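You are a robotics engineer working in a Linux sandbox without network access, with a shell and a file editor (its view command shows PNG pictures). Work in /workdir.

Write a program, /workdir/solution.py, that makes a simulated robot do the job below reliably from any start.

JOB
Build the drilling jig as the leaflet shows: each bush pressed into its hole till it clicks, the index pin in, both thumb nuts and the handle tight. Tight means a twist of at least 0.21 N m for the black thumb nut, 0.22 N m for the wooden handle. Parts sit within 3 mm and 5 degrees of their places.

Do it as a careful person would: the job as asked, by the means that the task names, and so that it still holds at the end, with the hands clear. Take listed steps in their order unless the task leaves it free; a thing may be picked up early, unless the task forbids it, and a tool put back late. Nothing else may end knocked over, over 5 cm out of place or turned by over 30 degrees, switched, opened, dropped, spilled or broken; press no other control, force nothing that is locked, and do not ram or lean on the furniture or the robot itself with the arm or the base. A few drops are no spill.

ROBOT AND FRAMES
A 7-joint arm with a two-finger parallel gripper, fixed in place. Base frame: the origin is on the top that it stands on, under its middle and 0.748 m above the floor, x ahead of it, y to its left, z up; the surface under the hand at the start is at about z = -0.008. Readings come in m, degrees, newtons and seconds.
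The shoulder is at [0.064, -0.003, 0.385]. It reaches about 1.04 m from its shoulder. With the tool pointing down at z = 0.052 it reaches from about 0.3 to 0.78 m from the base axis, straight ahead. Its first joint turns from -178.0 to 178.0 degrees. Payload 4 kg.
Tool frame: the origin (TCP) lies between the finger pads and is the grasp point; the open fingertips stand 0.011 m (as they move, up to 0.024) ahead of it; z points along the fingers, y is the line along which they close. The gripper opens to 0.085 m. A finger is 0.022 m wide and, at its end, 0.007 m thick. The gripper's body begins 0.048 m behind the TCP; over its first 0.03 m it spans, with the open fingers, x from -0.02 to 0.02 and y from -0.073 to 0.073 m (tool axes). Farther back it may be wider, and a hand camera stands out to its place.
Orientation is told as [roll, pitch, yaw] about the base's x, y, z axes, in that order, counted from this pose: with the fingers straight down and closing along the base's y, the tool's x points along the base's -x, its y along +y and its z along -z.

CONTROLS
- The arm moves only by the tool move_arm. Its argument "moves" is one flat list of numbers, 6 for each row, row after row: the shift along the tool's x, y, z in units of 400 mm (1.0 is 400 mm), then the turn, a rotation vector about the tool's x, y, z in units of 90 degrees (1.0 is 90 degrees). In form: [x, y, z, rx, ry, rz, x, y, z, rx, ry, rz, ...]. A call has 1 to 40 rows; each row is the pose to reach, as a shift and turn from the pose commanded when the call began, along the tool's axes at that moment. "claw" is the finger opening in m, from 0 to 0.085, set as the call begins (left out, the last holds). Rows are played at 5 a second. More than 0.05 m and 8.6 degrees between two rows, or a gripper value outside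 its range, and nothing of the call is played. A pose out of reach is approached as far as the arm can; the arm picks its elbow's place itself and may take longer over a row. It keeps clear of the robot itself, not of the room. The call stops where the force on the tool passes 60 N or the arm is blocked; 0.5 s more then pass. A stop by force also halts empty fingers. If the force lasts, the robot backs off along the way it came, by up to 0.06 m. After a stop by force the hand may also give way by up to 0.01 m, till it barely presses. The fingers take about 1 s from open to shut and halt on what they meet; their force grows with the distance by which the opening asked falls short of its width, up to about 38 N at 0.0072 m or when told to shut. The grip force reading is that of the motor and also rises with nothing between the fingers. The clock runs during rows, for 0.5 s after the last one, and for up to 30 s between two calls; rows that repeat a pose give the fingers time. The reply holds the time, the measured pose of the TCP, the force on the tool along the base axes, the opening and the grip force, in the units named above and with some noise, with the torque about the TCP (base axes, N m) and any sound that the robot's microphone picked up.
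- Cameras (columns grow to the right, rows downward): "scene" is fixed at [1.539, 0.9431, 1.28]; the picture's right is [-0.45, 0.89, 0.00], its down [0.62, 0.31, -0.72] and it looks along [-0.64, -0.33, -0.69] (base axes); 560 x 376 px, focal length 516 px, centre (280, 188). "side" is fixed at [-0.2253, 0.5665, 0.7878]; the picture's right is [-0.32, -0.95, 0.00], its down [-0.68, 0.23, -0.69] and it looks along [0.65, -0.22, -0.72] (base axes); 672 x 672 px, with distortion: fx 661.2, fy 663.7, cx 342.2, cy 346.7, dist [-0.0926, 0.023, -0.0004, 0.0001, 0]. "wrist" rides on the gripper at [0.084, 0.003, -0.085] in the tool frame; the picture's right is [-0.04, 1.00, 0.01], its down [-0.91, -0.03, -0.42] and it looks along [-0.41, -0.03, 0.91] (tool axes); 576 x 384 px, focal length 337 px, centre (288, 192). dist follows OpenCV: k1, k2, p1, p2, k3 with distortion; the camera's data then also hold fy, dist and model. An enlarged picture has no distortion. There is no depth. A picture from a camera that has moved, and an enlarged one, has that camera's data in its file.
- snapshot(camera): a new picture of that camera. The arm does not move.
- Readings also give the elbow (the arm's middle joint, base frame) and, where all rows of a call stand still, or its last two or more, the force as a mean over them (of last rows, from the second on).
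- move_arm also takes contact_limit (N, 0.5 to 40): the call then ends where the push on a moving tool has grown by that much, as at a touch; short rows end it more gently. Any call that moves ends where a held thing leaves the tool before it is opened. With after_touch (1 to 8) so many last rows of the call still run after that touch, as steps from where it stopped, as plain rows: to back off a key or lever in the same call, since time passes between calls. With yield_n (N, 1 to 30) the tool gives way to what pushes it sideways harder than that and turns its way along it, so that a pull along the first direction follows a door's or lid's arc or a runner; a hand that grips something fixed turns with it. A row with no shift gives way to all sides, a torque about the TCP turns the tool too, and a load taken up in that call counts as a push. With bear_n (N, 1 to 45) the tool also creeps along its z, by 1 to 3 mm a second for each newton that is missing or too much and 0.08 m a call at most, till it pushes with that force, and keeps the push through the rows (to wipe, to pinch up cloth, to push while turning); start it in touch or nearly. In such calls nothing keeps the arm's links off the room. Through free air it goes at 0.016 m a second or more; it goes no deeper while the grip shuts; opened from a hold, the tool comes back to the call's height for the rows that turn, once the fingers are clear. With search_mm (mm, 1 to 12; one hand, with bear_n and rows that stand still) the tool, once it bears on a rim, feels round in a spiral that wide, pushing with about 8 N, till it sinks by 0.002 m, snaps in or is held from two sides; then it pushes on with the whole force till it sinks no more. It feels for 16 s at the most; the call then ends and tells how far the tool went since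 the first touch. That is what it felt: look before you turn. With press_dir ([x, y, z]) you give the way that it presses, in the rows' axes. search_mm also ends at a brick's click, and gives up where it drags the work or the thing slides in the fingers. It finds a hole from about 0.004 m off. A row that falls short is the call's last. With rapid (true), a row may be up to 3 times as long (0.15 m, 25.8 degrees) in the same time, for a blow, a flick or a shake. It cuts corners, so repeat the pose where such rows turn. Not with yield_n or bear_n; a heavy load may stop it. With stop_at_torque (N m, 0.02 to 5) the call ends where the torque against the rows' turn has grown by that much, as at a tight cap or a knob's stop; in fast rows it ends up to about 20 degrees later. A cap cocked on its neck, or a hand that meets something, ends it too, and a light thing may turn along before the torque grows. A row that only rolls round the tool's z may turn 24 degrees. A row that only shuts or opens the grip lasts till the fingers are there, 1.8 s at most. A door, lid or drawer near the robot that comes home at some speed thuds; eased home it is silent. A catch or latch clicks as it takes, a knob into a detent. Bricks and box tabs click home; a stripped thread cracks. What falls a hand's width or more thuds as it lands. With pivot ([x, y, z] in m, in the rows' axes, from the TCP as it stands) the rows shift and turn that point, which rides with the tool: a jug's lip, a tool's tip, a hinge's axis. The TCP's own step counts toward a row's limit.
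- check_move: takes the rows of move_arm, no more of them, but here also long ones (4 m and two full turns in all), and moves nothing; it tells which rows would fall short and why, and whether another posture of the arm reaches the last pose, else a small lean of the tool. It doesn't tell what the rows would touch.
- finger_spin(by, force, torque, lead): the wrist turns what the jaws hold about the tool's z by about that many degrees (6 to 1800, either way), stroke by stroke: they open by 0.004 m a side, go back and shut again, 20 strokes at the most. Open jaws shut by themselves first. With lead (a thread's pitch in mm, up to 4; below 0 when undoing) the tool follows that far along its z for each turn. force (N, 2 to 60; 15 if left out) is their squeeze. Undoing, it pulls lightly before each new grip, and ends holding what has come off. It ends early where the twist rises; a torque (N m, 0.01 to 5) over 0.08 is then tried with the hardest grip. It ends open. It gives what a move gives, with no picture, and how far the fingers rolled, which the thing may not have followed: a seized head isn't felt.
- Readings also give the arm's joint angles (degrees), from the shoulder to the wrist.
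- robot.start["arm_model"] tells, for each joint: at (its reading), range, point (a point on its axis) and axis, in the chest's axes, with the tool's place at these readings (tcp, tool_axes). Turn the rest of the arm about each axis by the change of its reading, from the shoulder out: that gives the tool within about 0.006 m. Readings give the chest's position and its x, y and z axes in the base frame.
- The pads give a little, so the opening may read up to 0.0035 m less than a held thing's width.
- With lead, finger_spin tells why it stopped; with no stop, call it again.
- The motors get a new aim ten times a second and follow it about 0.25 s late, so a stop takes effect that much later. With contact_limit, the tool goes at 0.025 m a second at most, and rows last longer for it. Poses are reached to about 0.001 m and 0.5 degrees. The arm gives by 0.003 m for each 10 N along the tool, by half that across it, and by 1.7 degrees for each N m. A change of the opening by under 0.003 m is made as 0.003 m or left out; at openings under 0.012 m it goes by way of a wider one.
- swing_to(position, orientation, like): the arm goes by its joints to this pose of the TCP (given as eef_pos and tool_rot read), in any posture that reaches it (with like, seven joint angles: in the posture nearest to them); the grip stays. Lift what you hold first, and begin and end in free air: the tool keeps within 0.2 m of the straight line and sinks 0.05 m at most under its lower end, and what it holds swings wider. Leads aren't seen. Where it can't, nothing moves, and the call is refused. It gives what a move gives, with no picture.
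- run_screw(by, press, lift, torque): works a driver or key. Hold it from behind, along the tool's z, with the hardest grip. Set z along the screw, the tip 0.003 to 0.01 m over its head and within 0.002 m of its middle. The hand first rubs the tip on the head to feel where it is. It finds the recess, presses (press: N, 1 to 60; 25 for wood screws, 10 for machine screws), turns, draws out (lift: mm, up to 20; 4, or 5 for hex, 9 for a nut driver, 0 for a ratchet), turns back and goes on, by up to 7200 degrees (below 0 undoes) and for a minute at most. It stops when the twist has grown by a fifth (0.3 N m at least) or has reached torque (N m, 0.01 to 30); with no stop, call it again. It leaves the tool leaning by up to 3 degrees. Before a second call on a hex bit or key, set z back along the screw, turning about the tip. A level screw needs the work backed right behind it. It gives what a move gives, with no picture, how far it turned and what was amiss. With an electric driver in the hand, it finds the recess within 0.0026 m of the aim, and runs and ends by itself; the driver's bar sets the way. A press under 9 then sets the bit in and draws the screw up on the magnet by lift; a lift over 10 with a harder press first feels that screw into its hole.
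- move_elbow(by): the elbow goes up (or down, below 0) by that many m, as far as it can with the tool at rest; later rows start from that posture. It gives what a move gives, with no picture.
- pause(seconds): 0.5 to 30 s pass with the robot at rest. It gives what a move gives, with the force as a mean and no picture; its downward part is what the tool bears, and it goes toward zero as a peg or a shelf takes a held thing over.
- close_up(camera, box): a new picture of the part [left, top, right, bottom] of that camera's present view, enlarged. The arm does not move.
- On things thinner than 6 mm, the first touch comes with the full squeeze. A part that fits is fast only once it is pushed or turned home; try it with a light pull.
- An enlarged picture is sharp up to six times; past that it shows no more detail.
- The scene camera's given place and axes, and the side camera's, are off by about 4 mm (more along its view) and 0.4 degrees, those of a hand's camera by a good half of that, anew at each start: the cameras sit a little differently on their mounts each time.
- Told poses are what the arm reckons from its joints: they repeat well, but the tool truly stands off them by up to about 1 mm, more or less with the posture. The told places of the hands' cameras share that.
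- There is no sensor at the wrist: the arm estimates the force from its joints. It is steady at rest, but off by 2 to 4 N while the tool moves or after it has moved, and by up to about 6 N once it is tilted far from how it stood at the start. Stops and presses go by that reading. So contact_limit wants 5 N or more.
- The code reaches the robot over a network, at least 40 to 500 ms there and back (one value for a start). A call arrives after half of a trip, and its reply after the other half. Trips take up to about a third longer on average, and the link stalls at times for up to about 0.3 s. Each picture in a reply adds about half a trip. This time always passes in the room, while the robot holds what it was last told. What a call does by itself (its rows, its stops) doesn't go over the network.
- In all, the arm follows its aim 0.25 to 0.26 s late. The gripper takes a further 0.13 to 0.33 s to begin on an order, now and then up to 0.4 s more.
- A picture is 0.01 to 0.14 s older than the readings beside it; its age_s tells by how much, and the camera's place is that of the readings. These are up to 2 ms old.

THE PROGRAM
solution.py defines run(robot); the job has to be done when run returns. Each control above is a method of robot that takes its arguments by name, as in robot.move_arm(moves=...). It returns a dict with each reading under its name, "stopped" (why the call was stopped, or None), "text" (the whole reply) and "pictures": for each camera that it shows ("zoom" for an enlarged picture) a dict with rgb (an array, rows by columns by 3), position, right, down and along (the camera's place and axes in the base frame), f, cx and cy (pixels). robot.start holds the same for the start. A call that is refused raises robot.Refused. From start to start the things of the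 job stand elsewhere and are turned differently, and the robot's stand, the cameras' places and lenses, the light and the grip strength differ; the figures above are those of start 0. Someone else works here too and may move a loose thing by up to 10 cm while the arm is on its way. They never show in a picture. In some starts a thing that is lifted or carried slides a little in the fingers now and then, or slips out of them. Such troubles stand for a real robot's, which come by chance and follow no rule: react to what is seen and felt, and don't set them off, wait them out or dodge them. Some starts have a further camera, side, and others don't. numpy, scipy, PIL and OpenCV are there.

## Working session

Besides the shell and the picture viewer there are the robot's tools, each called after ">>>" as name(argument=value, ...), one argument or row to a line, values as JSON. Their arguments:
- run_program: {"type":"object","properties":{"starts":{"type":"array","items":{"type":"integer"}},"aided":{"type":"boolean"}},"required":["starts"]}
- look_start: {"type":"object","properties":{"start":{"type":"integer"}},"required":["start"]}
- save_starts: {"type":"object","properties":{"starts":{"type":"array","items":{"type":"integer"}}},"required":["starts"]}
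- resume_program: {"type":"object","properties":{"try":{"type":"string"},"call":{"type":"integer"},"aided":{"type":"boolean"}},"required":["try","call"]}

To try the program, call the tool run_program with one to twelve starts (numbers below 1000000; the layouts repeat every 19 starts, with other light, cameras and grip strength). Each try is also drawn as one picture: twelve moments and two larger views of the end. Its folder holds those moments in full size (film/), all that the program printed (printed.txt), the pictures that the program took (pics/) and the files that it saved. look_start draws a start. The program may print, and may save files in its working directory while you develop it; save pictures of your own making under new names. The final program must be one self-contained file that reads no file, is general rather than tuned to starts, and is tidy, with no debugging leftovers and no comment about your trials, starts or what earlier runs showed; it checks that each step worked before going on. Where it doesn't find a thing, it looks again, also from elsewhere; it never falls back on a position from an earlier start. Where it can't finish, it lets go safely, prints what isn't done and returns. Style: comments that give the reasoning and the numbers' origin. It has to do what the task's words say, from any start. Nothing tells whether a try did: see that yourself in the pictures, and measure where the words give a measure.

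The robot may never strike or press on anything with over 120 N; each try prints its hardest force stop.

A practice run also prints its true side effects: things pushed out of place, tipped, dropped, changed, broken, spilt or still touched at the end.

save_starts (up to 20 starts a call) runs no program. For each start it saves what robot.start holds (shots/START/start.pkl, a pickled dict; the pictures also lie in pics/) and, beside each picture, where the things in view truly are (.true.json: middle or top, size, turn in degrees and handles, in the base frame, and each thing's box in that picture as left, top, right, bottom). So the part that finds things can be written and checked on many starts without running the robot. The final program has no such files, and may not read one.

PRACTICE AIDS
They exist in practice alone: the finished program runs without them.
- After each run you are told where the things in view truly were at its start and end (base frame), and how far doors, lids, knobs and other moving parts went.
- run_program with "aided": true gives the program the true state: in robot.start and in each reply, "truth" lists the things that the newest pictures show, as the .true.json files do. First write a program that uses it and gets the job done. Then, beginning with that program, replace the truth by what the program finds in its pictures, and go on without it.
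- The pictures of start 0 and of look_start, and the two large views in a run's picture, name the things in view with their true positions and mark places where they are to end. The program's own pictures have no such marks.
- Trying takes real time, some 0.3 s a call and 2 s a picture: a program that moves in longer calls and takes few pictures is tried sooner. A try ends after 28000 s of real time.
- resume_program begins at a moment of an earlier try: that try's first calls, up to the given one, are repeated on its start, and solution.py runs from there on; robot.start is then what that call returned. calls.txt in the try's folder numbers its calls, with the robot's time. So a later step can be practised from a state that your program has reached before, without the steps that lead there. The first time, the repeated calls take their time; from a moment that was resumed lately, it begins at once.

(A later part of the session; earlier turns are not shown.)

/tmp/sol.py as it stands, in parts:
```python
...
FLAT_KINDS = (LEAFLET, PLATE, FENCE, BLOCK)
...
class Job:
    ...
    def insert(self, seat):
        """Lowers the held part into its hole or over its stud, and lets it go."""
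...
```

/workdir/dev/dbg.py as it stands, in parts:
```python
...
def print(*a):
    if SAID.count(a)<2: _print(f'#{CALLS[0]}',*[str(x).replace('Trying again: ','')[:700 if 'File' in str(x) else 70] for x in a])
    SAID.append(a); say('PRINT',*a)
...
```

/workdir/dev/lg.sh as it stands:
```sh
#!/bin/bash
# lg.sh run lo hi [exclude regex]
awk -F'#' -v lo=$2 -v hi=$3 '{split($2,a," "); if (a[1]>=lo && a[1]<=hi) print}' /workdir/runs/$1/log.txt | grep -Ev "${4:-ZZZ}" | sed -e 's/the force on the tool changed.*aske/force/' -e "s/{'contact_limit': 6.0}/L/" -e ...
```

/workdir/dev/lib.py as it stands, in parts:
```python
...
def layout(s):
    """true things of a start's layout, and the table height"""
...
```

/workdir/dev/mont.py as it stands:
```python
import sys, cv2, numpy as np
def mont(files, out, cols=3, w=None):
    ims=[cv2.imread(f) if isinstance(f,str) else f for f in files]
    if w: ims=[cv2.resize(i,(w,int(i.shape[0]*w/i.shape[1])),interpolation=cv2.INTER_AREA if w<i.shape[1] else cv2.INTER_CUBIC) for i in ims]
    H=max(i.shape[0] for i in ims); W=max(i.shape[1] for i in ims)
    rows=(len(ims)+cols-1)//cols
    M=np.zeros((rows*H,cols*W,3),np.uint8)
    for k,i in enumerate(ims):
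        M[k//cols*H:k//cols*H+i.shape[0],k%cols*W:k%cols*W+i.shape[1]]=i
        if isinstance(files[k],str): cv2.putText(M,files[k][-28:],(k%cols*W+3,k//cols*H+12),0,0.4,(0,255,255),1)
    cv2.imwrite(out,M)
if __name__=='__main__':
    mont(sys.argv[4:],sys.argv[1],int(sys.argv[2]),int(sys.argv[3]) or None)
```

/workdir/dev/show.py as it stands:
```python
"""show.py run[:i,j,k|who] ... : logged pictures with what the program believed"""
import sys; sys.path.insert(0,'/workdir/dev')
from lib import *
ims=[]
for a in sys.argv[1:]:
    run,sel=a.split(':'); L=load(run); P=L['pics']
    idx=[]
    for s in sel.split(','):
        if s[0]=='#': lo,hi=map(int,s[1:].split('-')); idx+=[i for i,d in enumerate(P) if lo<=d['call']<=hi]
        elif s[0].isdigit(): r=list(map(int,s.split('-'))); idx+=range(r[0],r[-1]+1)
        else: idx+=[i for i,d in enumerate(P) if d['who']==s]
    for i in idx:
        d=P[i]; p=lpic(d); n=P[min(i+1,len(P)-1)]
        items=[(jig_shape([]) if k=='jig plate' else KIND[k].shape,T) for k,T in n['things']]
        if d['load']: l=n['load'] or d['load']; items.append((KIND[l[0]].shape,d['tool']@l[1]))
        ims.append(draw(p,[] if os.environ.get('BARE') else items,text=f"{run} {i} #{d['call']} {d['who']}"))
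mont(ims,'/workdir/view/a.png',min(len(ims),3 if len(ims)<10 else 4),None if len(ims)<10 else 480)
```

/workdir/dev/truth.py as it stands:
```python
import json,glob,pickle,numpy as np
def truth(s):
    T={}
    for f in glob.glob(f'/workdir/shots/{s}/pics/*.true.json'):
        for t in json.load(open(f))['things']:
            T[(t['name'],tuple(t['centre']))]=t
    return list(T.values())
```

```bash
cd /workdir && dev/lg.sh 016_start9 0 142 "identify|move_arm" | cut -c1-175 | head -120
```

```text
 1.1 #2 calibrate()
 3.5 #4 view([522. 32.1 0. ], 0.56, (10, 0, 20))
 7.4 #6 find_flat(pic1, jig plate, Assembly, 0, -) = ([637.9 67.8 -6.5] t0.0 y161.6, 0.87, 1) [0.3s]
 7.4 #6 find_flat(pic1, drilled block, Flat, 0, -) = ([388.7 -66.9 -6.6] t0.0 y35.9, 0.9922, 1) [0.3s]
 7.4 #6 view([536.3 152.2 0. ], 0.56, (10, 0, 20))
 10.6 #8 find_flat(pic2, leaflet, Flat, 0, -) = ([295.5 178.3 0.9] t0.0 y43.2, 0.6898, 0.4527) [0.5s]
 10.6 #8 track pic2 Asse d [ 1.44 -0.14 -0.63] 0.06 share 0.73
 10.6 #8 find_flat(pic2, fence, Flat, 0, -) = ([504.7 325.2 -7.1] t0.0 y-135.0, 0.9991, 0.9296) [0.3s]
 10.6 #8 track pic2 Flat d [ 0.12 -0.81 -1.01] 0.02 share 0.94
 10.6 #8 view([ 534.8 -156.8 0. ], 0.56, (10, 0, 20))
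 14.9 #10 find_flat(pic3, leaflet, Flat, 0, -) = ([ 717.9 -306.9 -0.8] t0.0 y42.1, 0.9577, 0.7091) [0.5s]
 14.9 #10 track pic3 Flat d [-0.04 0.68 1.35] -0.02 share 0.99
 14.9 #10 feel_table()
 14.9 #10 inspect(<jig plate [639.3 67.7 -7.2] t0.0 y161.7>)
 14.9 #10 view([639.3 67.7 4.8], 0.3, (15, 25, 5, 35), of=<jig plate [639.3 67.7 -7.2] t0.0 y161.7>)
 18.4 #12 track pic4 Asse d [-0.44 -0.49 0.39] -0.01 share 0.85
 18.4 #13 track pic5 Asse d [ 0.03 0.08 -0.03] 0.01 share 0.84
 18.4 #13 = <jig plate [638.9 67.3 -6.8] t0.0 y161.7> [1.0s]
 28.7 #16 read_leaflet()
 28.7 #16 view([ 714.1 -243. 84.3], 0.42, (35, 25, 15, 5), [ 81. 98. 115. 132. 149. 166. 184.], <leaflet [ 717.9 -306.9 -6.3] t0.0 y42.1>)
 41.6 #23 track pic6 Flat d [-20.79 -17.17 0.42] 0.11 share 0.36
 41.6 #23 !! read_leaflet the leaflet is not where it was
 41.6 #23 PRINT Trying again: the leaflet is not where it was.
 41.6 #23 read_leaflet()
 41.6 #23 view([ 698.6 -233.9 -6.3], 0.56, (10, 0, 20))
 44.1 #25 find_flat(pic7, leaflet, Flat, -0.006349, -) = ([683.5 -8.3 -4.2] t0.0 y161.5, 0.6266, 0.7337) [0.4s]
 44.1 #25 track pic7 Asse d [ 0.1 -0.32 0.03] -0.06 share 0.94
 44.1 #25 track pic7 Flat d [ 0.34 -0.11 -0.35] -0.16 share 0.99
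 44.1 #25 view([ 817.6 -137.6 -6.3], 0.56, (10, 0, 20))
 48.2 #27 track pic8 Asse d [-0.17 0.44 -0.93] -0.01 share 0.97
 48.2 #27 view([ 682.9 -452.7 -6.3], 0.56, (10, 0, 20))
 51.8 #29 find_flat(pic9, leaflet, Flat, -0.006349, -) = ([ 342.5 -161.2 -7.5] t0.0 y35.9, 0.8474, 0.07692) [0.3s]
 51.8 #29 view([556.9 -55.4 -6.3], 0.56, (10, 0, 20))
 57.4 #32 find_flat(pic10, leaflet, Flat, -0.006349, -) = ([139.4 211.7 -5.5] t0.0 y-33.0, 0.6056, 0.4704) [0.5s]
 57.4 #32 track pic10 Asse d [-0.39 0.18 0.09] -0.04 share 0.94
 57.4 #32 track pic10 Flat d [-0.66 0.06 -0.5 ] 0.2 share 1.00
 57.4 #32 view([ 429.4 -336.9 -6.3], 0.56, (10, 0, 20))
 61.2 #34 track pic11 Flat d [-0.22 0.37 -0.17] -0.05 share 1.00
 61.2 #34 view([802.3 204.8 -6.3], 0.56, (10, 0, 20))
 65.7 #36 find_flat(pic12, leaflet, Flat, -0.006349, -) = ([420.3 297.8 -4.8] t0.0 y43.6, 0.996, 0.3284) [0.5s]
 65.7 #36 track pic12 Asse d [ 0.55 0.15 -0.33] 0.0 share 0.93
 65.7 #36 track pic12 Flat d [ 0.28 -0.24 -0.52] 0.02 share 0.99
 65.7 #36 view([298. 30.9 -6.3], 0.56, (10, 0, 20))
 72.3 #39 find_flat(pic13, leaflet, Flat, -0.006349, -) = ([420.3 298.4 -3.6] t0.0 y43.5, 0.9794, 0.5917) [0.6s]
 72.3 #39 track pic13 Flat d [0.42 1.2 0.43] -0.09 share 0.98
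 72.3 #39 track pic13 Flat d [ 0.96 0.53 -0.02] -0.05 share 1.00
 72.3 #39 view([494.6 247.2 -6.3], 0.56, (10, 0, 20))
 76.5 #41 find_flat(pic14, leaflet, Flat, -0.006349, -) = ([420.4 298.3 -4.5] t0.0 y43.5, 0.9912, 0.8757) [0.6s]
 76.5 #41 track pic14 Asse d [0.6 0.33 0.94] 0.04 share 0.94
 76.5 #41 track pic14 Flat d [-0.13 -0.73 -0.21] -0.02 share 0.99
 76.5 #41 track pic14 Flat d [-0.12 -0.4 0.19] -0.05 share 1.00
 76.5 #41 view([414.9 362.1 86.1], 0.42, (35, 25, 15, 5), [ 82. 99. 116. 134. 151. 168. 185.], <leaflet [420.4 298.3 -4.5] t0.0 y43.5>)
 81.6 #43 track pic15 Flat d [ 0.64 0.34 -0.1 ] 0.01 share 0.98
 81.6 #44 = (index pin, gold bush, gold bush, silver bush, silver bush, silver bush, silver bush, gold bush) [8.7s]
 81.6 #44 view([483. 236.8 -6.3], 0.42, (20, 30, 10, -15))
 84.1 #46 track pic17 Flat d [-0.34 0.04 0.07] -0.01 share 0.99
 84.1 #46 track pic17 Flat d [-0.01 0.46 -0.5 ] 0.05 share 0.99
 84.1 #55 view([496.3 244.2 -6.3], 0.42, (20, 30, 10, -15))
 101.9 #57 track pic27 Flat d [ 0.3 -0.61 -0.16] 0.02 share 0.98
 101.9 #57 track pic27 Flat d [ 0.47 -0.28 -0.34] -0.02 share 0.99
 101.9 #59 view([269.4 117.2 -6.3], 0.42, (20, 30, 10, -15))
 109.1 #61 track pic30 Flat d [-0.58 0.58 0.38] -0.0 share 0.99
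 109.1 #61 track pic30 Flat d [-0.06 1.28 -0.39] 0.01 share 0.99
 109.1 #61 view([731.9 376.1 -6.3], 0.42, (20, 30, 10, -15))
 123.2 #66 track pic31 Asse d [-0.41 -1.19 -0.56] -0.02 share 0.94
 123.2 #69 view([269.5 454. -6.3], 0.42, (20, 30, 10, -15))
 132.9 #74 view([556.5 -58.9 -6.3], 0.42, (20, 30, 10, -15))
 141.7 #77 track pic38 Asse d [-0.3 -0.21 0.22] 0.01 share 0.92
 141.7 #80 view([828.5 47.3 -6.3], 0.42, (20, 30, 10, -15))
 150.4 #82 view([502.2 630.3 -6.3], 0.42, (20, 30, 10, -15))
 157.0 #94 view([ 236.2 -163. -6.3], 0.42, (20, 30, 10, -15))
 178.0 #105 take(<fence [505.7 326.8 -7.9] t0.0 y-135.0>, the fence on the studs)
 178.0 #105 inspect(<fence [505.7 326.8 -7.9] t0.0 y-135.0>)
 178.0 #105 view([505.7 326.8 1.1], 0.3, (15, 25, 5, 35), of=<fence [505.7 326.8 -7.9] t0.0 y-135.0>)
 196.9 #108 track pic61 Flat d [-0.85 -1.43 0.78] -0.07 share 1.00
 196.9 #109 track pic62 Flat d [-0.39 -0.29 -0.21] -0.11 share 0.99
 196.9 #109 track pic62 Flat d [-0.01 -0.03 0.17] 0.0 share 1.00
 196.9 #109 = <fence [504.8 325.4 -6.9] t0.0 y-135.1> [1.2s]
 196.9 #109 plan(<fence [504.8 325.4 -6.9] t0.0 y-135.1>, the fence on the studs) = grasp inf lean 60 o60 w36 hold [-18.2 -0. 14.4] t120.0 y0.0 [0.2s]
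 196.9 #109 make_room(<fence [504.8 325.4 -6.9] t0.0 y-135.1>)
 196.9 #109 PRINT Trying again: the hand cannot get at the fence.
 196.9 #109 take(<fence [504.8 325.4 -6.9] t0.0 y-135.1>, the fence on the studs)
 196.9 #109 inspect(<fence [504.8 325.4 -6.9] t0.0 y-135.1>)
 196.9 #109 view([504.8 325.4 2.1], 0.3, (15, 25, 5, 35), of=<fence [504.8 325.4 -6.9] t0.0 y-135.1>)
 201.4 #111 track pic63 Flat d [ 0.18 -0.47 -0.25] -0.05 share 0.99
 201.4 #112 track pic64 Flat d [ 0.15 -0.4 -0.25] -0.02 share 0.99
 201.4 #112 track pic64 Flat d [ 0.02 -0.03 0.05] -0.01 share 0.99
 201.4 #112 = <fence [505. 324.9 -7.1] t0.0 y-135.2> [1.1s]
 201.4 #112 plan(<fence [505. 324.9 -7.1] t0.0 y-135.2>, the fence on the studs) = grasp inf lean 60 o60 w36 hold [-18.2 -0. 14.4] t120.0 y-0.0 [0.2s]
 201.4 #112 make_room(<fence [505. 324.9 -7.1] t0.0 y-135.2>)
 201.4 #112 PRINT Trying again: the hand cannot get at the fence.
 201.4 #112 take(<fence [505. 324.9 -7.1] t0.0 y-135.2>, the fence on the studs)
 201.4 #112 inspect(<fence [505. 324.9 -7.1] t0.0 y-135.2>)
 201.4 #112 view([505. 324.9 1.9], 0.3, (15, 25, 5, 35), of=<fence [505. 324.9 -7.1] t0.0 y-135.2>)
 205.6 #114 track pic65 Flat d [ 0.39 -0.06 0.32] 0.04 share 0.92
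 205.6 #115 track pic66 Flat d [ 0.43 -0.02 0.31] -0.01 share 0.99
 205.6 #115 track pic66 Flat d [0.08 0.07 0.13] 0.01 share 0.91
 205.6 #115 = <fence [505.5 324.9 -6.7] t0.0 y-135.1> [1.1s]
 205.6 #115 plan(<fence [505.5 324.9 -6.7] t0.0 y-135.1>, the fence on the studs) = grasp 34.0 lean 10 o42 w36 hold [ 5.3 0. 27.8] t170.0 y-180.0 [0.1s]
 214.2 #119 track pic67 Flat d [ 11.63 -10.14 -6.95] 1.89 share 0.41
 214.2 #119 PRINT Trying again: the fence is not where it was.
 214.2 #119 view([497.6 317.9 -6.3], 0.56, (10, 0, 20))
 221.5 #123 track pic68 Flat d [-0.1 0.6 0.32] 0.08 share 0.99
 221.5 #123 track pic68 Asse d [0.87 1.69 0.2 ] 0.04 share 0.94
 221.5 #123 find_flat(pic68, fence, Flat, -0.006349, -) = ([585.3 364.9 -8. ] t0.0 y44.6, 0.9736, 1) [0.7s]
 221.5 #123 track pic68 Flat d [ 0.12 -0.22 -0.66] -0.02 share 0.99
 221.5 #123 take(<fence [585.3 364.9 -8. ] t0.0 y44.6>, the fence on the studs)
 221.5 #123 inspect(<fence [585.3 364.9 -8. ] t0.0 y44.6>)
 221.5 #123 view([585.3 364.9 1. ], 0.3, (15, 25, 5, 35), of=<fence [585.3 364.9 -8. ] t0.0 y44.6>)
 226.1 #125 track pic69 Flat d [-0.49 -0.74 0.56] 0.05 share 1.00
 226.1 #126 track pic70 Flat d [-0.39 -0.23 -0.53] -0.04 share 0.99
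 226.1 #126 track pic70 Flat d [-0.07 -0. 0.02] -0.0 share 1.00
 226.1 #126 = <fence [584.7 364.2 -7.4] t0.0 y44.7> [1.2s]
 226.1 #126 plan(<fence [584.7 364.2 -7.4] t0.0 y44.7>, the fence on the studs) = grasp 3.2 lean 10 o60 w36 hold [ 1.6 -0. 26.6] t170.0 y-0.0 [0.1s]
 231.2 #129 track pic71 Flat d [-0.18 -0.42 0.6 ] -0.05 share 1.00
 242.0 #136 = True [1.7s]
 242.0 #137 track_in_hand pic72 ndar d [ 0.1 -0.07 -0.32] [0.01 0.02 0.06] share 0.97
 242.0 #137 ROUTE 2 maxz 0.11 off 0.02 len 0.22 direct 0.21 dq 135
 254.5 #142 PRINT dropped across edge
 254.5 #142 view([651. 168.1 -6.3], 0.56, (10, 0, 20))
```

```bash
cd /workdir && python dev/show.py 016_start9:3,6,14,61,65,67; python - <<'E'
import sys; sys.path.insert(0,'/workdir/dev')
from lib import *
print([(s,[k.name for k in FLAT_KINDS if not any(t.kind is k for t in layout(s)[0])]) for s in range(19)])
E
```

```text
[(0, []), (1, []), (2, ['leaflet']), (3, ['drilled block']), (4, []), (5, []), (6, ['leaflet']), (7, ['drilled block']), (8, ['leaflet']), (9, ['leaflet']), (10, ['leaflet']), (11, ['drilled block']), (12, []), (13, ['drilled block']), (14, ['drilled block']), (15, ['drilled block']), (16, []), (17, ['leaflet']), (18, [])]
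```

View /workdir/view/a.png

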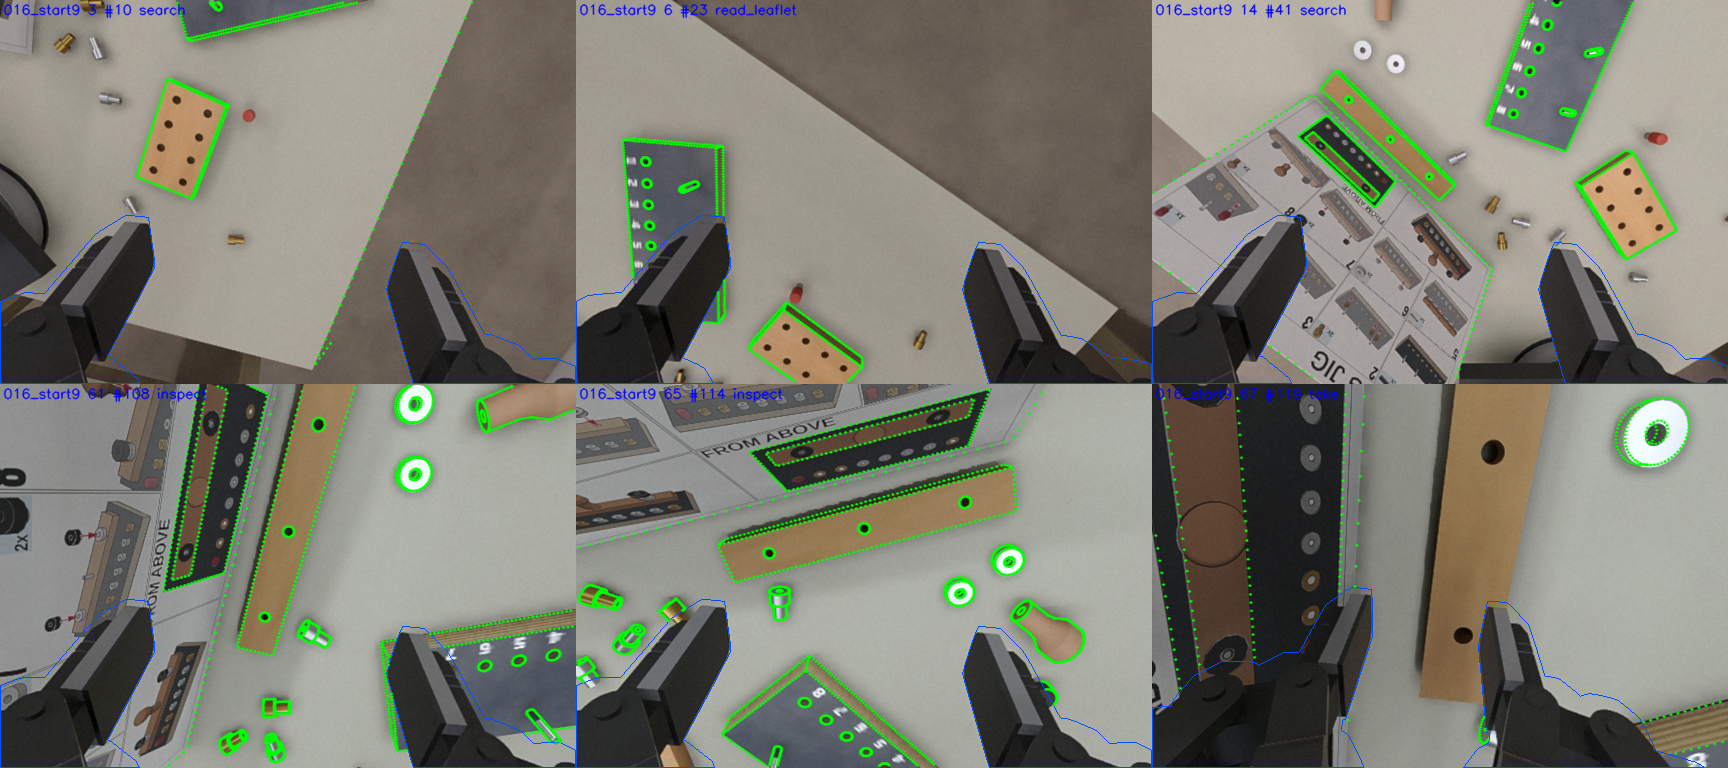

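View /workdir/runs/016_start9/film.png

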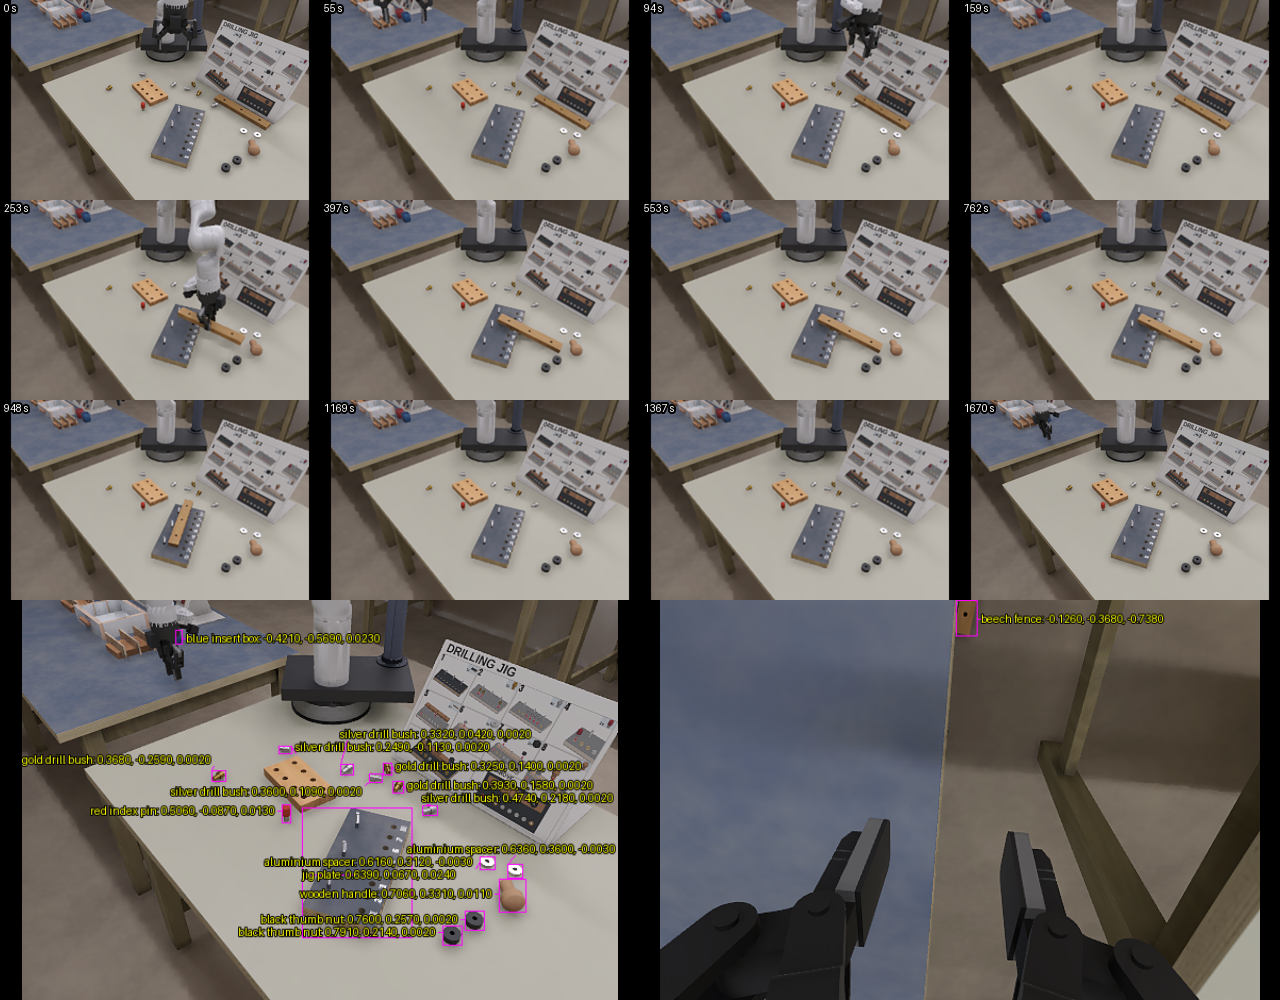

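```bash
cd /workdir && dev/lg.sh 016_start9 142 800 "identify|move_arm|track pic.*Asse|view|leaflet|inspect|share 0.9|share 1.0" | cut -c1-165 | head -80
```

```text
 254.5 #142 PRINT dropped across edge
 262.9 #147 find_flat(pic73, fence, Flat, -0.006349, -) = ([647.4 174.8 -5. ] t0.0 y61.1, 0.9291, 0.6431) [0.8s]
 267.6 #149 find_flat(pic74, fence, Flat, -0.006349, -) = ([653.1 171.8 -5.5] t0.0 y64.6, 0.8379, 0.5539) [1.2s]
 273.0 #151 find_flat(pic75, fence, Flat, -0.006349, -) = ([648.8 172.1 -0.2] t0.0 y-117.6, 0.8045, 0.9954) [1.0s]
 277.7 #153 find_flat(pic76, fence, Flat, -0.006349, -) = ([651.9 183.8 -3. ] t0.0 y60.8, 0.824, 0.8617) [1.1s]
 282.3 #155 find_flat(pic77, fence, Flat, -0.006349, -) = ([642.6 178.4 -7.6] t0.0 y59.0, 0.9547, 0.4201) [0.5s]
 289.8 #158 track pic78 Flat d [-0.55 0.23 0.02] -0.06 share 0.85
 289.8 #158 find_flat(pic78, fence, Flat, -0.006349, -) = ([664.2 168.5 -6.9] t0.0 y69.7, 0.8874, 0.6394) [0.6s]
 296.9 #161 track pic79 Flat d [ 0.36 -0.43 -1.06] -0.07 share 0.88
 296.9 #161 find_flat(pic79, fence, Flat, -0.006349, -) = ([657.9 168.2 -5.7] t0.0 y67.3, 0.9207, 0.3652) [0.5s]
 316.7 #170 find_flat(pic82, fence, Flat, -0.006349, -) = ([ 770.1 -232. -1.6] t0.0 y42.2, 0.6788, 1) [0.7s]
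 323.6 #173 find_flat(pic83, fence, Flat, -0.006349, -) = ([440. -65.2 -3.7] t0.0 y36.0, 0.6425, 0.6877) [0.8s]
 347.2 #182 find_flat(pic85, fence, Flat, -0.006349, -) = ([-106.2 -318.1 11.9] t90.0 y42.1, 0.6007, 1) [0.9s]
 361.7 #188 find_flat(pic87, fence, Flat, -0.006349, -) = ([ 169. -413.1 14.6] t90.0 y-138.4, 0.7026, 1) [0.7s]
 368.1 #191 find_flat(pic88, fence, Flat, -0.006349, -) = ([-203.4 -188.5 12.1] t90.0 y-137.8, 0.6109, 1) [1.1s]
 371.6 #193 find_flat(pic89, fence, Flat, -0.006349, -) = ([-201.7 -164.8 9.5] t90.0 y-137.8, 0.6096, 1) [1.2s]
 375.7 #195 find_flat(pic90, fence, Flat, -0.006349, -) = ([-212.1 -268.3 17.3] t90.0 y42.0, 0.8702, 1) [0.9s]
 375.7 #195 take(<fence [-212.1 -268.3 17.3] t90.0 y42.0>, the fence on the studs)
 379.9 #197 track pic91 Flat d [-1.87 -1.35 12.66] 0.2 share 0.51
 379.9 #197 PRINT Trying again: the fence is not where it was.
 392.6 #203 find_flat(pic94, fence, Flat, -0.006349, -) = ([ -15.1 -357.7 10.9] t90.0 y-137.9, 0.6016, 1) [1.2s]
 397.2 #205 find_flat(pic95, fence, Flat, -0.006349, -) = ([-139. -94.6 9. ] t90.0 y-137.9, 0.6707, 0.7138) [0.9s]
 401.0 #207 find_flat(pic96, fence, Flat, -0.006349, -) = ([ -88.2 -129.7 13. ] t90.0 y-138.1, 0.7406, 0.977) [1.1s]
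 407.4 #210 find_flat(pic97, fence, Flat, -0.006349, -) = ([ 122.1 -433.5 11.3] t90.0 y-137.9, 0.6059, 1) [1.2s]
 421.9 #217 find_flat(pic100, fence, Flat, -0.006349, -) = ([-195.2 -19.1 10.3] t90.0 y-137.6, 0.7114, 1) [1.0s]
 458.8 #233 find_flat(pic105, fence, Flat, -0.006349, -) = ([653.6 187. -5.7] t0.0 y-119.3, 0.8678, 0.6348) [0.7s]
 465.6 #236 find_flat(pic106, fence, Flat, -0.006349, -) = ([ 135.2 -621.8 13.9] t90.0 y42.1, 0.6064, 1) [1.0s]
 471.8 #239 find_flat(pic107, fence, Flat, -0.006349, -) = ([652.4 171.7 -5.7] t0.0 y64.1, 0.8497, 0.5985) [1.0s]
 471.8 #239 track pic107 Flat d [-0.17 -0.4 -0.06] 0.05 share 0.77
 476.3 #241 track pic108 Flat d [ 0.73 -0.15 -0.78] -0.05 share 0.81
 484.0 #244 find_flat(pic109, fence, Flat, -0.006349, -) = ([ 370.7 -116.3 -5.5] t0.0 y-144.0, 0.6461, 0.5638) [0.7s]
 488.9 #246 find_flat(pic110, fence, Flat, -0.006349, -) = ([643.7 177.3 -7.1] t0.0 y59.4, 0.9122, 0.5948) [0.5s]
 493.1 #248 find_flat(pic111, fence, Flat, -0.006349, -) = ([649.3 171. -0.4] t0.0 y-117.0, 0.8256, 1) [0.9s]
 500.3 #252 track pic113 Flat d [-0.48 -0.09 -0.61] 0.04 share 0.88
 500.3 #252 find_flat(pic113, fence, Flat, -0.006349, -) = ([657.1 169.5 -3. ] t0.0 y-112.4, 0.8795, 0.6667) [0.6s]
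 506.2 #256 find_flat(pic115, fence, Flat, -0.006349, -) = ([652.1 172.9 1.3] t0.0 y-115.6, 0.8272, 0.9184) [1.1s]
 514.5 #260 find_flat(pic117, fence, Flat, -0.006349, -) = ([654.1 171.1 -2.5] t0.0 y65.5, 0.8508, 0.9071) [0.9s]
 526.6 #265 find_flat(pic119, fence, Flat, -0.006349, -) = ([645.5 173.9 -3.8] t0.0 y-119.6, 0.9458, 0.9033) [0.8s]
 537.5 #270 find_flat(pic121, fence, Flat, -0.006349, -) = ([651.6 183.3 -2.4] t0.0 y60.8, 0.7844, 0.8617) [0.9s]
 558.8 #278 find_flat(pic123, fence, Flat, -0.006349, -) = ([688.9 255.5 -6.3] t0.0 y-122.3, 0.941, 0.5248) [0.4s]
 573.5 #284 find_flat(pic125, fence, Flat, -0.006349, -) = ([440.1 -65.4 -5.8] t0.0 y-144.2, 0.9228, 0.6702) [0.5s]
 580.1 #287 find_flat(pic126, fence, Flat, -0.006349, -) = ([ -72.6 -170.8 15.9] t90.0 y42.1, 0.872, 0.981) [0.6s]
 580.1 #287 take(<fence [ -72.6 -170.8 15.9] t90.0 y42.1>, the fence on the studs)
 586.1 #290 track pic127 Flat d [0.87 8.75 0. ] -0.07 share 0.55
 586.1 #290 PRINT Trying again: the fence is not where it was.
 589.8 #292 find_flat(pic128, fence, Flat, -0.006349, -) = ([-126.5 -252.6 5.9] t90.0 y42.1, 0.6017, 1) [1.0s]
 593.2 #294 find_flat(pic129, fence, Flat, -0.006349, -) = ([397.3 -19.7 11.6] t90.0 y125.8, 0.7896, 0.6064) [1.0s]
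 602.7 #298 find_flat(pic131, fence, Flat, -0.006349, -) = ([ 122.9 -505.5 9.9] t90.0 y83.6, 0.7289, 1) [0.9s]
 606.6 #300 find_flat(pic132, fence, Flat, -0.006349, -) = ([ 4.4 -424.5 11.7] t90.0 y71.8, 0.7894, 0.8961) [0.9s]
 614.8 #303 find_flat(pic133, fence, Flat, -0.006349, -) = ([669.5 192.7 -6.1] t0.0 y65.9, 0.9989, 0.1525) [0.6s]
 638.7 #312 find_flat(pic136, fence, Flat, -0.006349, -) = ([665.1 179.2 -6.3] t0.0 y-111.8, 0.8726, 0.4113) [0.6s]
 647.2 #315 find_flat(pic137, fence, Flat, -0.006349, -) = ([ -98.2 -243.9 11.6] t90.0 y74.5, 0.8372, 0.8506) [0.9s]
 647.2 #315 take(<fence [ -98.2 -243.9 11.6] t90.0 y74.5>, the fence on the studs)
 654.2 #318 track pic138 Flat d [ 3.05 -2.8 -0.04] 1.79 share 0.26
 654.2 #318 PRINT Trying again: the fence is not where it was.
 660.1 #322 find_flat(pic140, fence, Flat, -0.006349, -) = ([ -13.6 -373.6 11.5] t90.0 y-138.1, 0.6248, 0.9108) [0.9s]
 664.1 #324 find_flat(pic141, fence, Flat, -0.006349, -) = ([-350.9 -789.3 14.3] t90.0 y132.1, 0.8395, 0.6234) [0.8s]
 664.1 #324 take(<fence [-350.9 -789.3 14.3] t90.0 y132.1>, the fence on the studs)
 675.6 #328 track pic142 Flat d [ 4.44 0.13 -0.19] -0.01 share 0.58
 675.6 #328 PRINT Trying again: the fence is not where it was.
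 688.3 #332 find_flat(pic143, fence, Flat, -0.006349, -) = ([-661. -518.4 -6.9] t0.0 y-35.2, 0.7102, 0.7366) [0.6s]
 699.0 #338 find_flat(pic146, fence, Flat, -0.006349, -) = ([ -23.2 -386.3 10.2] t90.0 y-138.0, 0.6409, 1) [0.9s]
 702.8 #340 find_flat(pic147, fence, Flat, -0.006349, -) = ([ 22.1 -443.6 13.5] t90.0 y74.3, 0.7049, 0.9416) [1.0s]
 706.7 #342 find_flat(pic148, fence, Flat, -0.006349, -) = ([ 34.2 -256.8 6. ] t90.0 y-138.0, 0.9754, 1) [0.5s]
 706.7 #342 take(<fence [ 34.2 -256.8 6. ] t90.0 y-138.0>, the fence on the studs)
 711.5 #344 track pic149 Flat d [-0.91 -0.27 -0.32] 0.09 share 0.57
 711.5 #344 PRINT Trying again: the fence is not where it was.
 717.0 #347 find_flat(pic150, fence, Flat, -0.006349, -) = ([ -93.2 -369.1 7.4] t90.0 y-137.9, 0.8269, 1) [1.1s]
 717.0 #347 take(<fence [ -93.2 -369.1 7.4] t90.0 y-137.9>, the fence on the studs)
 722.1 #349 track pic151 Flat d [-3.03 -6.08 14.36] -0.42 share 0.54
 722.1 #349 PRINT Trying again: the fence is not where it was.
 730.2 #354 find_flat(pic153, fence, Flat, -0.006349, -) = ([-135.7 -164.1 10.9] t90.0 y-172.6, 0.6418, 0.8052) [0.5s]
 736.3 #357 find_flat(pic154, fence, Flat, -0.006349, -) = ([ 68. -453.2 11. ] t90.0 y85.8, 0.7164, 0.6688) [0.5s]
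 739.6 #359 find_flat(pic155, fence, Flat, -0.006349, -) = ([ -80.6 -358.4 10.5] t90.0 y41.9, 0.6357, 0.8327) [1.1s]
 750.4 #364 find_flat(pic157, fence, Flat, -0.006349, -) = ([ 8.9 -497.1 12.4] t90.0 y-137.8, 0.667, 1) [0.5s]
 761.7 #369 find_flat(pic159, fence, Flat, -0.006349, -) = ([ 88.6 -548.6 13.2] t90.0 y-137.8, 0.6377, 1) [1.1s]
 768.7 #372 find_flat(pic160, fence, Flat, -0.006349, -) = ([-187.3 -182. 7.5] t90.0 y-137.8, 0.6835, 0.9331) [0.7s]
 795.8 #382 find_flat(pic163, fence, Flat, -0.006349, -) = ([412.4 592.2 13.7] t90.0 y131.8, 0.7683, 0.9416) [0.5s]
 804.3 #385 find_flat(pic164, fence, Flat, -0.006349, -) = ([ 196.6 -592.7 -6. ] t0.0 y48.5, 0.6507, 0.6481) [0.5s]
 810.7 #388 find_flat(pic165, fence, Flat, -0.006349, -) = ([666.4 168.3 -6.9] t0.0 y70.7, 0.91, 0.6431) [0.6s]
```

```bash
cd /workdir && dev/lg.sh 016_start8 40 125 "identify|move_arm|track pic.*Asse|view|leaflet|inspect|share 0.99|share 1.0" | cut -c1-165 | head -36; echo; dev/lg.sh 016_start1 60 165 "identify|move_arm|track pic.*Asse|view|leaflet|inspect|share 0.99|share 1.0" | cut -c1-165 | head -50
```

```text
 78.4 #44 take(<fence [345.2 31.8 -5.8] t0.0 y-137.2>, the fence on the studs)
 91.0 #48 track pic24 Flat d [ 0.68 1.05 -0.34] 0.1 share 0.98
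 91.0 #49 = <fence [346. 32.8 -5.7] t0.0 y-137.2> [2.3s]
 91.0 #49 plan(<fence [346. 32.8 -5.7] t0.0 y-137.2>, the fence on the studs) = grasp 3.1 lean 10 o60 w36 hold [ 1.6 0. 26.6] t170.0 y180.0 [0.1s]
 98.8 #52 track pic26 Flat d [-0.22 6.57 7.5 ] 0.29 share 0.41
 98.8 #52 PRINT Trying again: the fence is not where it was.
 105.9 #56 find_flat(pic27, fence, Flat, -0.005994, -) = ([259.4 17.9 -6.2] t0.0 y43.1, 0.9997, 1) [0.8s]
 105.9 #56 take(<fence [259.4 17.9 -6.2] t0.0 y43.1>, the fence on the studs)
 110.7 #59 = <fence [259.6 17.2 -6.2] t0.0 y43.1> [0.8s]
 110.7 #59 plan(<fence [259.6 17.2 -6.2] t0.0 y43.1>, the fence on the studs) = grasp 5.0 lean 15 o60 w36 hold [-2.3 0. 27.3] t165.0 y-180.0 [0.0s]
 132.0 #69 = True [1.3s]
 132.0 #70 ROUTE 3 maxz 0.12 off 0.02 len 0.35 direct 0.26 dq 81
 140.6 #74 PRINT dropped across edge
 147.3 #78 find_flat(pic32, fence, Flat, -0.005994, -) = ([520.3 37.7 17.8] t0.8 y16.0, 0.8437, 1) [1.0s]
 147.3 #78 take(<fence [520.3 37.7 17.8] t0.8 y16.0>, the fence on the studs)
 152.2 #81 = <fence [520. 38.6 18.1] t0.8 y16.0> [1.6s]
 152.2 #81 plan(<fence [520. 38.6 18.1] t0.8 y16.0>, the fence on the studs) = grasp 3.1 lean 5 o60 w36 hold [-0.8 0.1 25.8] t174.9 y0.0 [0.1s]
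 165.0 #86 track pic35 Flat d [-1.21 0.64 -0.48] 0.16 share 0.96
 175.4 #93 = True [2.0s]
 175.4 #94 ROUTE 3 maxz 0.14 off 0.0 len 0.21 direct 0.13 dq 84
 185.6 #99 PRINT dropped on studs
 191.9 #103 track pic37 Flat d [-1.56 1.67 -0.4 ] -0.05 share 0.98
 195.7 #105 track pic38 Flat d [ 0.14 -1.45 0.72] 0.19 share 0.98
 200.3 #107 find_flat(pic39, fence, Flat, -0.005994, -) = ([634.7 123.3 4.8] t15.1 y-39.9, 0.8626, 0.5603) [0.8s]
 210.0 #111 find_flat(pic41, fence, Flat, -0.005994, -) = ([644. 109.6 27.4] t3.1 y-34.2, 0.9195, 0.7138) [1.1s]
 210.0 #111 take(<fence [644. 109.6 27.4] t3.1 y-34.2>, the fence on the studs)
 215.6 #114 = <fence [629.8 95.5 45.2] t12.9 y-44.2> [1.5s]
 215.6 #114 plan(<fence [629.8 95.5 45.2] t12.9 y-44.2>, the fence on the studs) = grasp 30.5 lean 0 o60 w36 hold [ 1.9 -0.5 24.7] t167.1 y0.7 [0.1s]
 222.5 #117 track pic44 Flat d [-0.34 -0.82 -0.04] 0.02 share 0.96
 231.3 #122 = False [2.0s]
 231.3 #122 put_down(the fence on the studs)
 231.3 #122 plan(<fence [508.8 26.6 -6. ] t0.0 y0.0>, the fence on the studs) = grasp 2.6 lean 5 o60 w36 hold [ 0.8 0. 25.8] t175.0 y-0.0 [0.1s]
 231.3 #122 !! put_down the arm cannot get there
 231.3 #122 PRINT Trying again: the arm cannot get there.
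 231.3 #122 put_down(the fence on the studs)
 231.3 #122 plan(<fence [509.4 25.3 -6. ] t0.0 y0.0>, the fence on the studs) = grasp 2.6 lean 5 o60 w36 hold [ 0.8 0. 25.8] t175.0 y-0.0 [0.1s]

 125.9 #63 PRINT dropped across edge
 139.2 #69 find_flat(pic28, fence, Flat, -0.005649, -) = ([618.3 74.3 13.4] t11.8 y120.5, 0.8964, 1) [0.7s]
 139.2 #69 take(<fence [618.3 74.3 13.4] t11.8 y120.5>, the fence on the studs)
 146.7 #72 track pic29 Flat d [-0.58 0.13 -0.24] -0.3 share 0.89
 146.7 #73 track pic30 Flat d [ 0. -0.01 -0.03] -0.02 share 0.88
 146.7 #73 track pic30 Flat d [-1.34 -0.14 0.04] -0.21 share 0.98
 146.7 #73 = <fence [617.7 74.5 13.1] t11.8 y120.2> [1.6s]
 146.7 #73 plan(<fence [617.7 74.5 13.1] t11.8 y120.2>, the fence on the studs) = grasp 3.0 lean 10 o60 w36 hold [-0.2 0.6 26.7] t176.2 y-179.3 [0.1s]
 167.4 #82 = True [2.1s]
 167.4 #83 track_in_hand pic32 ndar d [-0.75 0.13 -0.65] [ 0. 0.06 -0.06] share 0.77
 167.4 #83 ROUTE 2 maxz 0.13 off 0.0 len 0.15 direct 0.13 dq 98
 177.1 #86 PRINT dropped on studs
 184.4 #90 find_flat(pic33, fence, Flat, -0.005649, -) = ([581.8 159.7 17.3] t90.0 y142.8, 0.9718, 0.7577) [0.7s]
 188.8 #92 find_flat(pic34, fence, Flat, -0.005649, -) = ([566.9 167.6 20.8] t90.0 y-37.2, 0.9005, 0.7546) [0.8s]
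 193.9 #94 find_flat(pic35, fence, Flat, -0.005649, -) = ([574.4 161.3 16.6] t90.0 y142.7, 0.8182, 0.656) [1.2s]
 204.6 #97 find_flat(pic36, fence, Flat, -0.005649, -) = ([565. 143.6 15.9] t90.0 y142.8, 0.9854, 1) [0.5s]
 208.7 #99 find_flat(pic37, fence, Flat, -0.005649, -) = ([569.4 162.8 19.2] t90.0 y142.6, 0.9057, 0.6989) [0.6s]
 216.3 #102 track pic38 Flat d [-0.46 -0.35 0.65] 0.09 share 0.98
 221.5 #104 find_flat(pic39, fence, Flat, -0.005649, -) = ([584. 163.3 18.3] t90.0 y142.7, 0.9736, 0.9026) [0.7s]
 234.0 #109 track pic41 Flat d [-3.63 3.08 -0.24] -0.37 share 0.91
 234.0 #109 find_flat(pic41, fence, Flat, -0.005649, -) = ([396. 284.4 11.7] t90.0 y133.1, 0.9107, 0.2057) [0.5s]
 241.8 #112 find_flat(pic42, fence, Flat, -0.005649, -) = ([ -79.7 -298.4 12.3] t90.0 y80.3, 0.8248, 0.9481) [1.0s]
 241.8 #112 track pic42 Flat d [ 0.04 0.49 -0.25] -0.08 share 0.98
 241.8 #112 take(<fence [ -79.7 -298.4 12.3] t90.0 y80.3>, the fence on the studs)
 249.8 #115 track pic43 Flat d [ 6.47 -9.71 -0.84] 1.54 share 0.32
 249.8 #115 PRINT Trying again: the fence is not where it was.
 254.8 #117 find_flat(pic44, fence, Flat, -0.005649, -) = ([ -41.2 -407. -6.5] t9.0 y136.9, 0.609, 1) [1.2s]
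 258.8 #119 find_flat(pic45, fence, Flat, -0.005649, -) = ([-169.8 -229.6 12.2] t90.0 y-91.7, 0.689, 1) [0.8s]
 267.8 #123 find_flat(pic47, fence, Flat, -0.005649, -) = ([ -70.4 -197.2 10.6] t90.0 y-133.9, 0.8485, 1) [1.0s]
 267.8 #123 take(<fence [ -70.4 -197.2 10.6] t90.0 y-133.9>, the fence on the studs)
 273.4 #125 track pic48 Flat d [9.24 4.1 1.57] -0.71 share 0.64
 273.4 #126 track pic49 Flat d [-0.5 0.83 0.44] 0.0 share 0.64
 273.4 #136 = <fence [ -61.6 -192.3 12.7] t96.9 y-134.5> [15.6s]
 273.4 #136 plan(<fence [ -61.6 -192.3 12.7] t96.9 y-134.5>, the fence on the studs) = grasp 36.3 lean 20 o42 w18 hold [ 0.3 -8.9 19.5] t83.5 y87.6 [0.0s]
 303.0 #140 track pic60 Flat d [-1.64 -1.79 -0.39] 0.66 share 0.64
 313.1 #145 PRINT Trying again: the fingers did not get hold of the fence.
 313.1 #145 take(<fence [ -63.3 -194.1 12.3] t96.9 y-133.8>, the fence on the studs)
 322.0 #150 track pic61 Flat d [6.38 3.92 1.33] 0.22 share 0.62
 322.0 #151 track pic62 Flat d [-0.15 0.16 -0.06] 0.02 share 0.58
 322.0 #159 PRINT Trying again: the fence is not where it was.
 343.5 #161 find_flat(pic71, fence, Flat, -0.005649, -) = ([-145.1 -365.4 9.3] t90.0 y-133.8, 0.9685, 1) [0.7s]
 343.5 #161 track pic71 Flat d [-0.74 -1.39 -0.19] 0.14 share 0.98
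 343.5 #161 take(<fence [-145.1 -365.4 9.3] t90.0 y-133.8>, the fence on the studs)
 347.9 #163 track pic72 Flat d [-6.35 -4.32 3.06] -0.01 share 0.62
 347.9 #164 track pic73 Flat d [ 0.2 -0.32 0.12] 0.04 share 0.64
```

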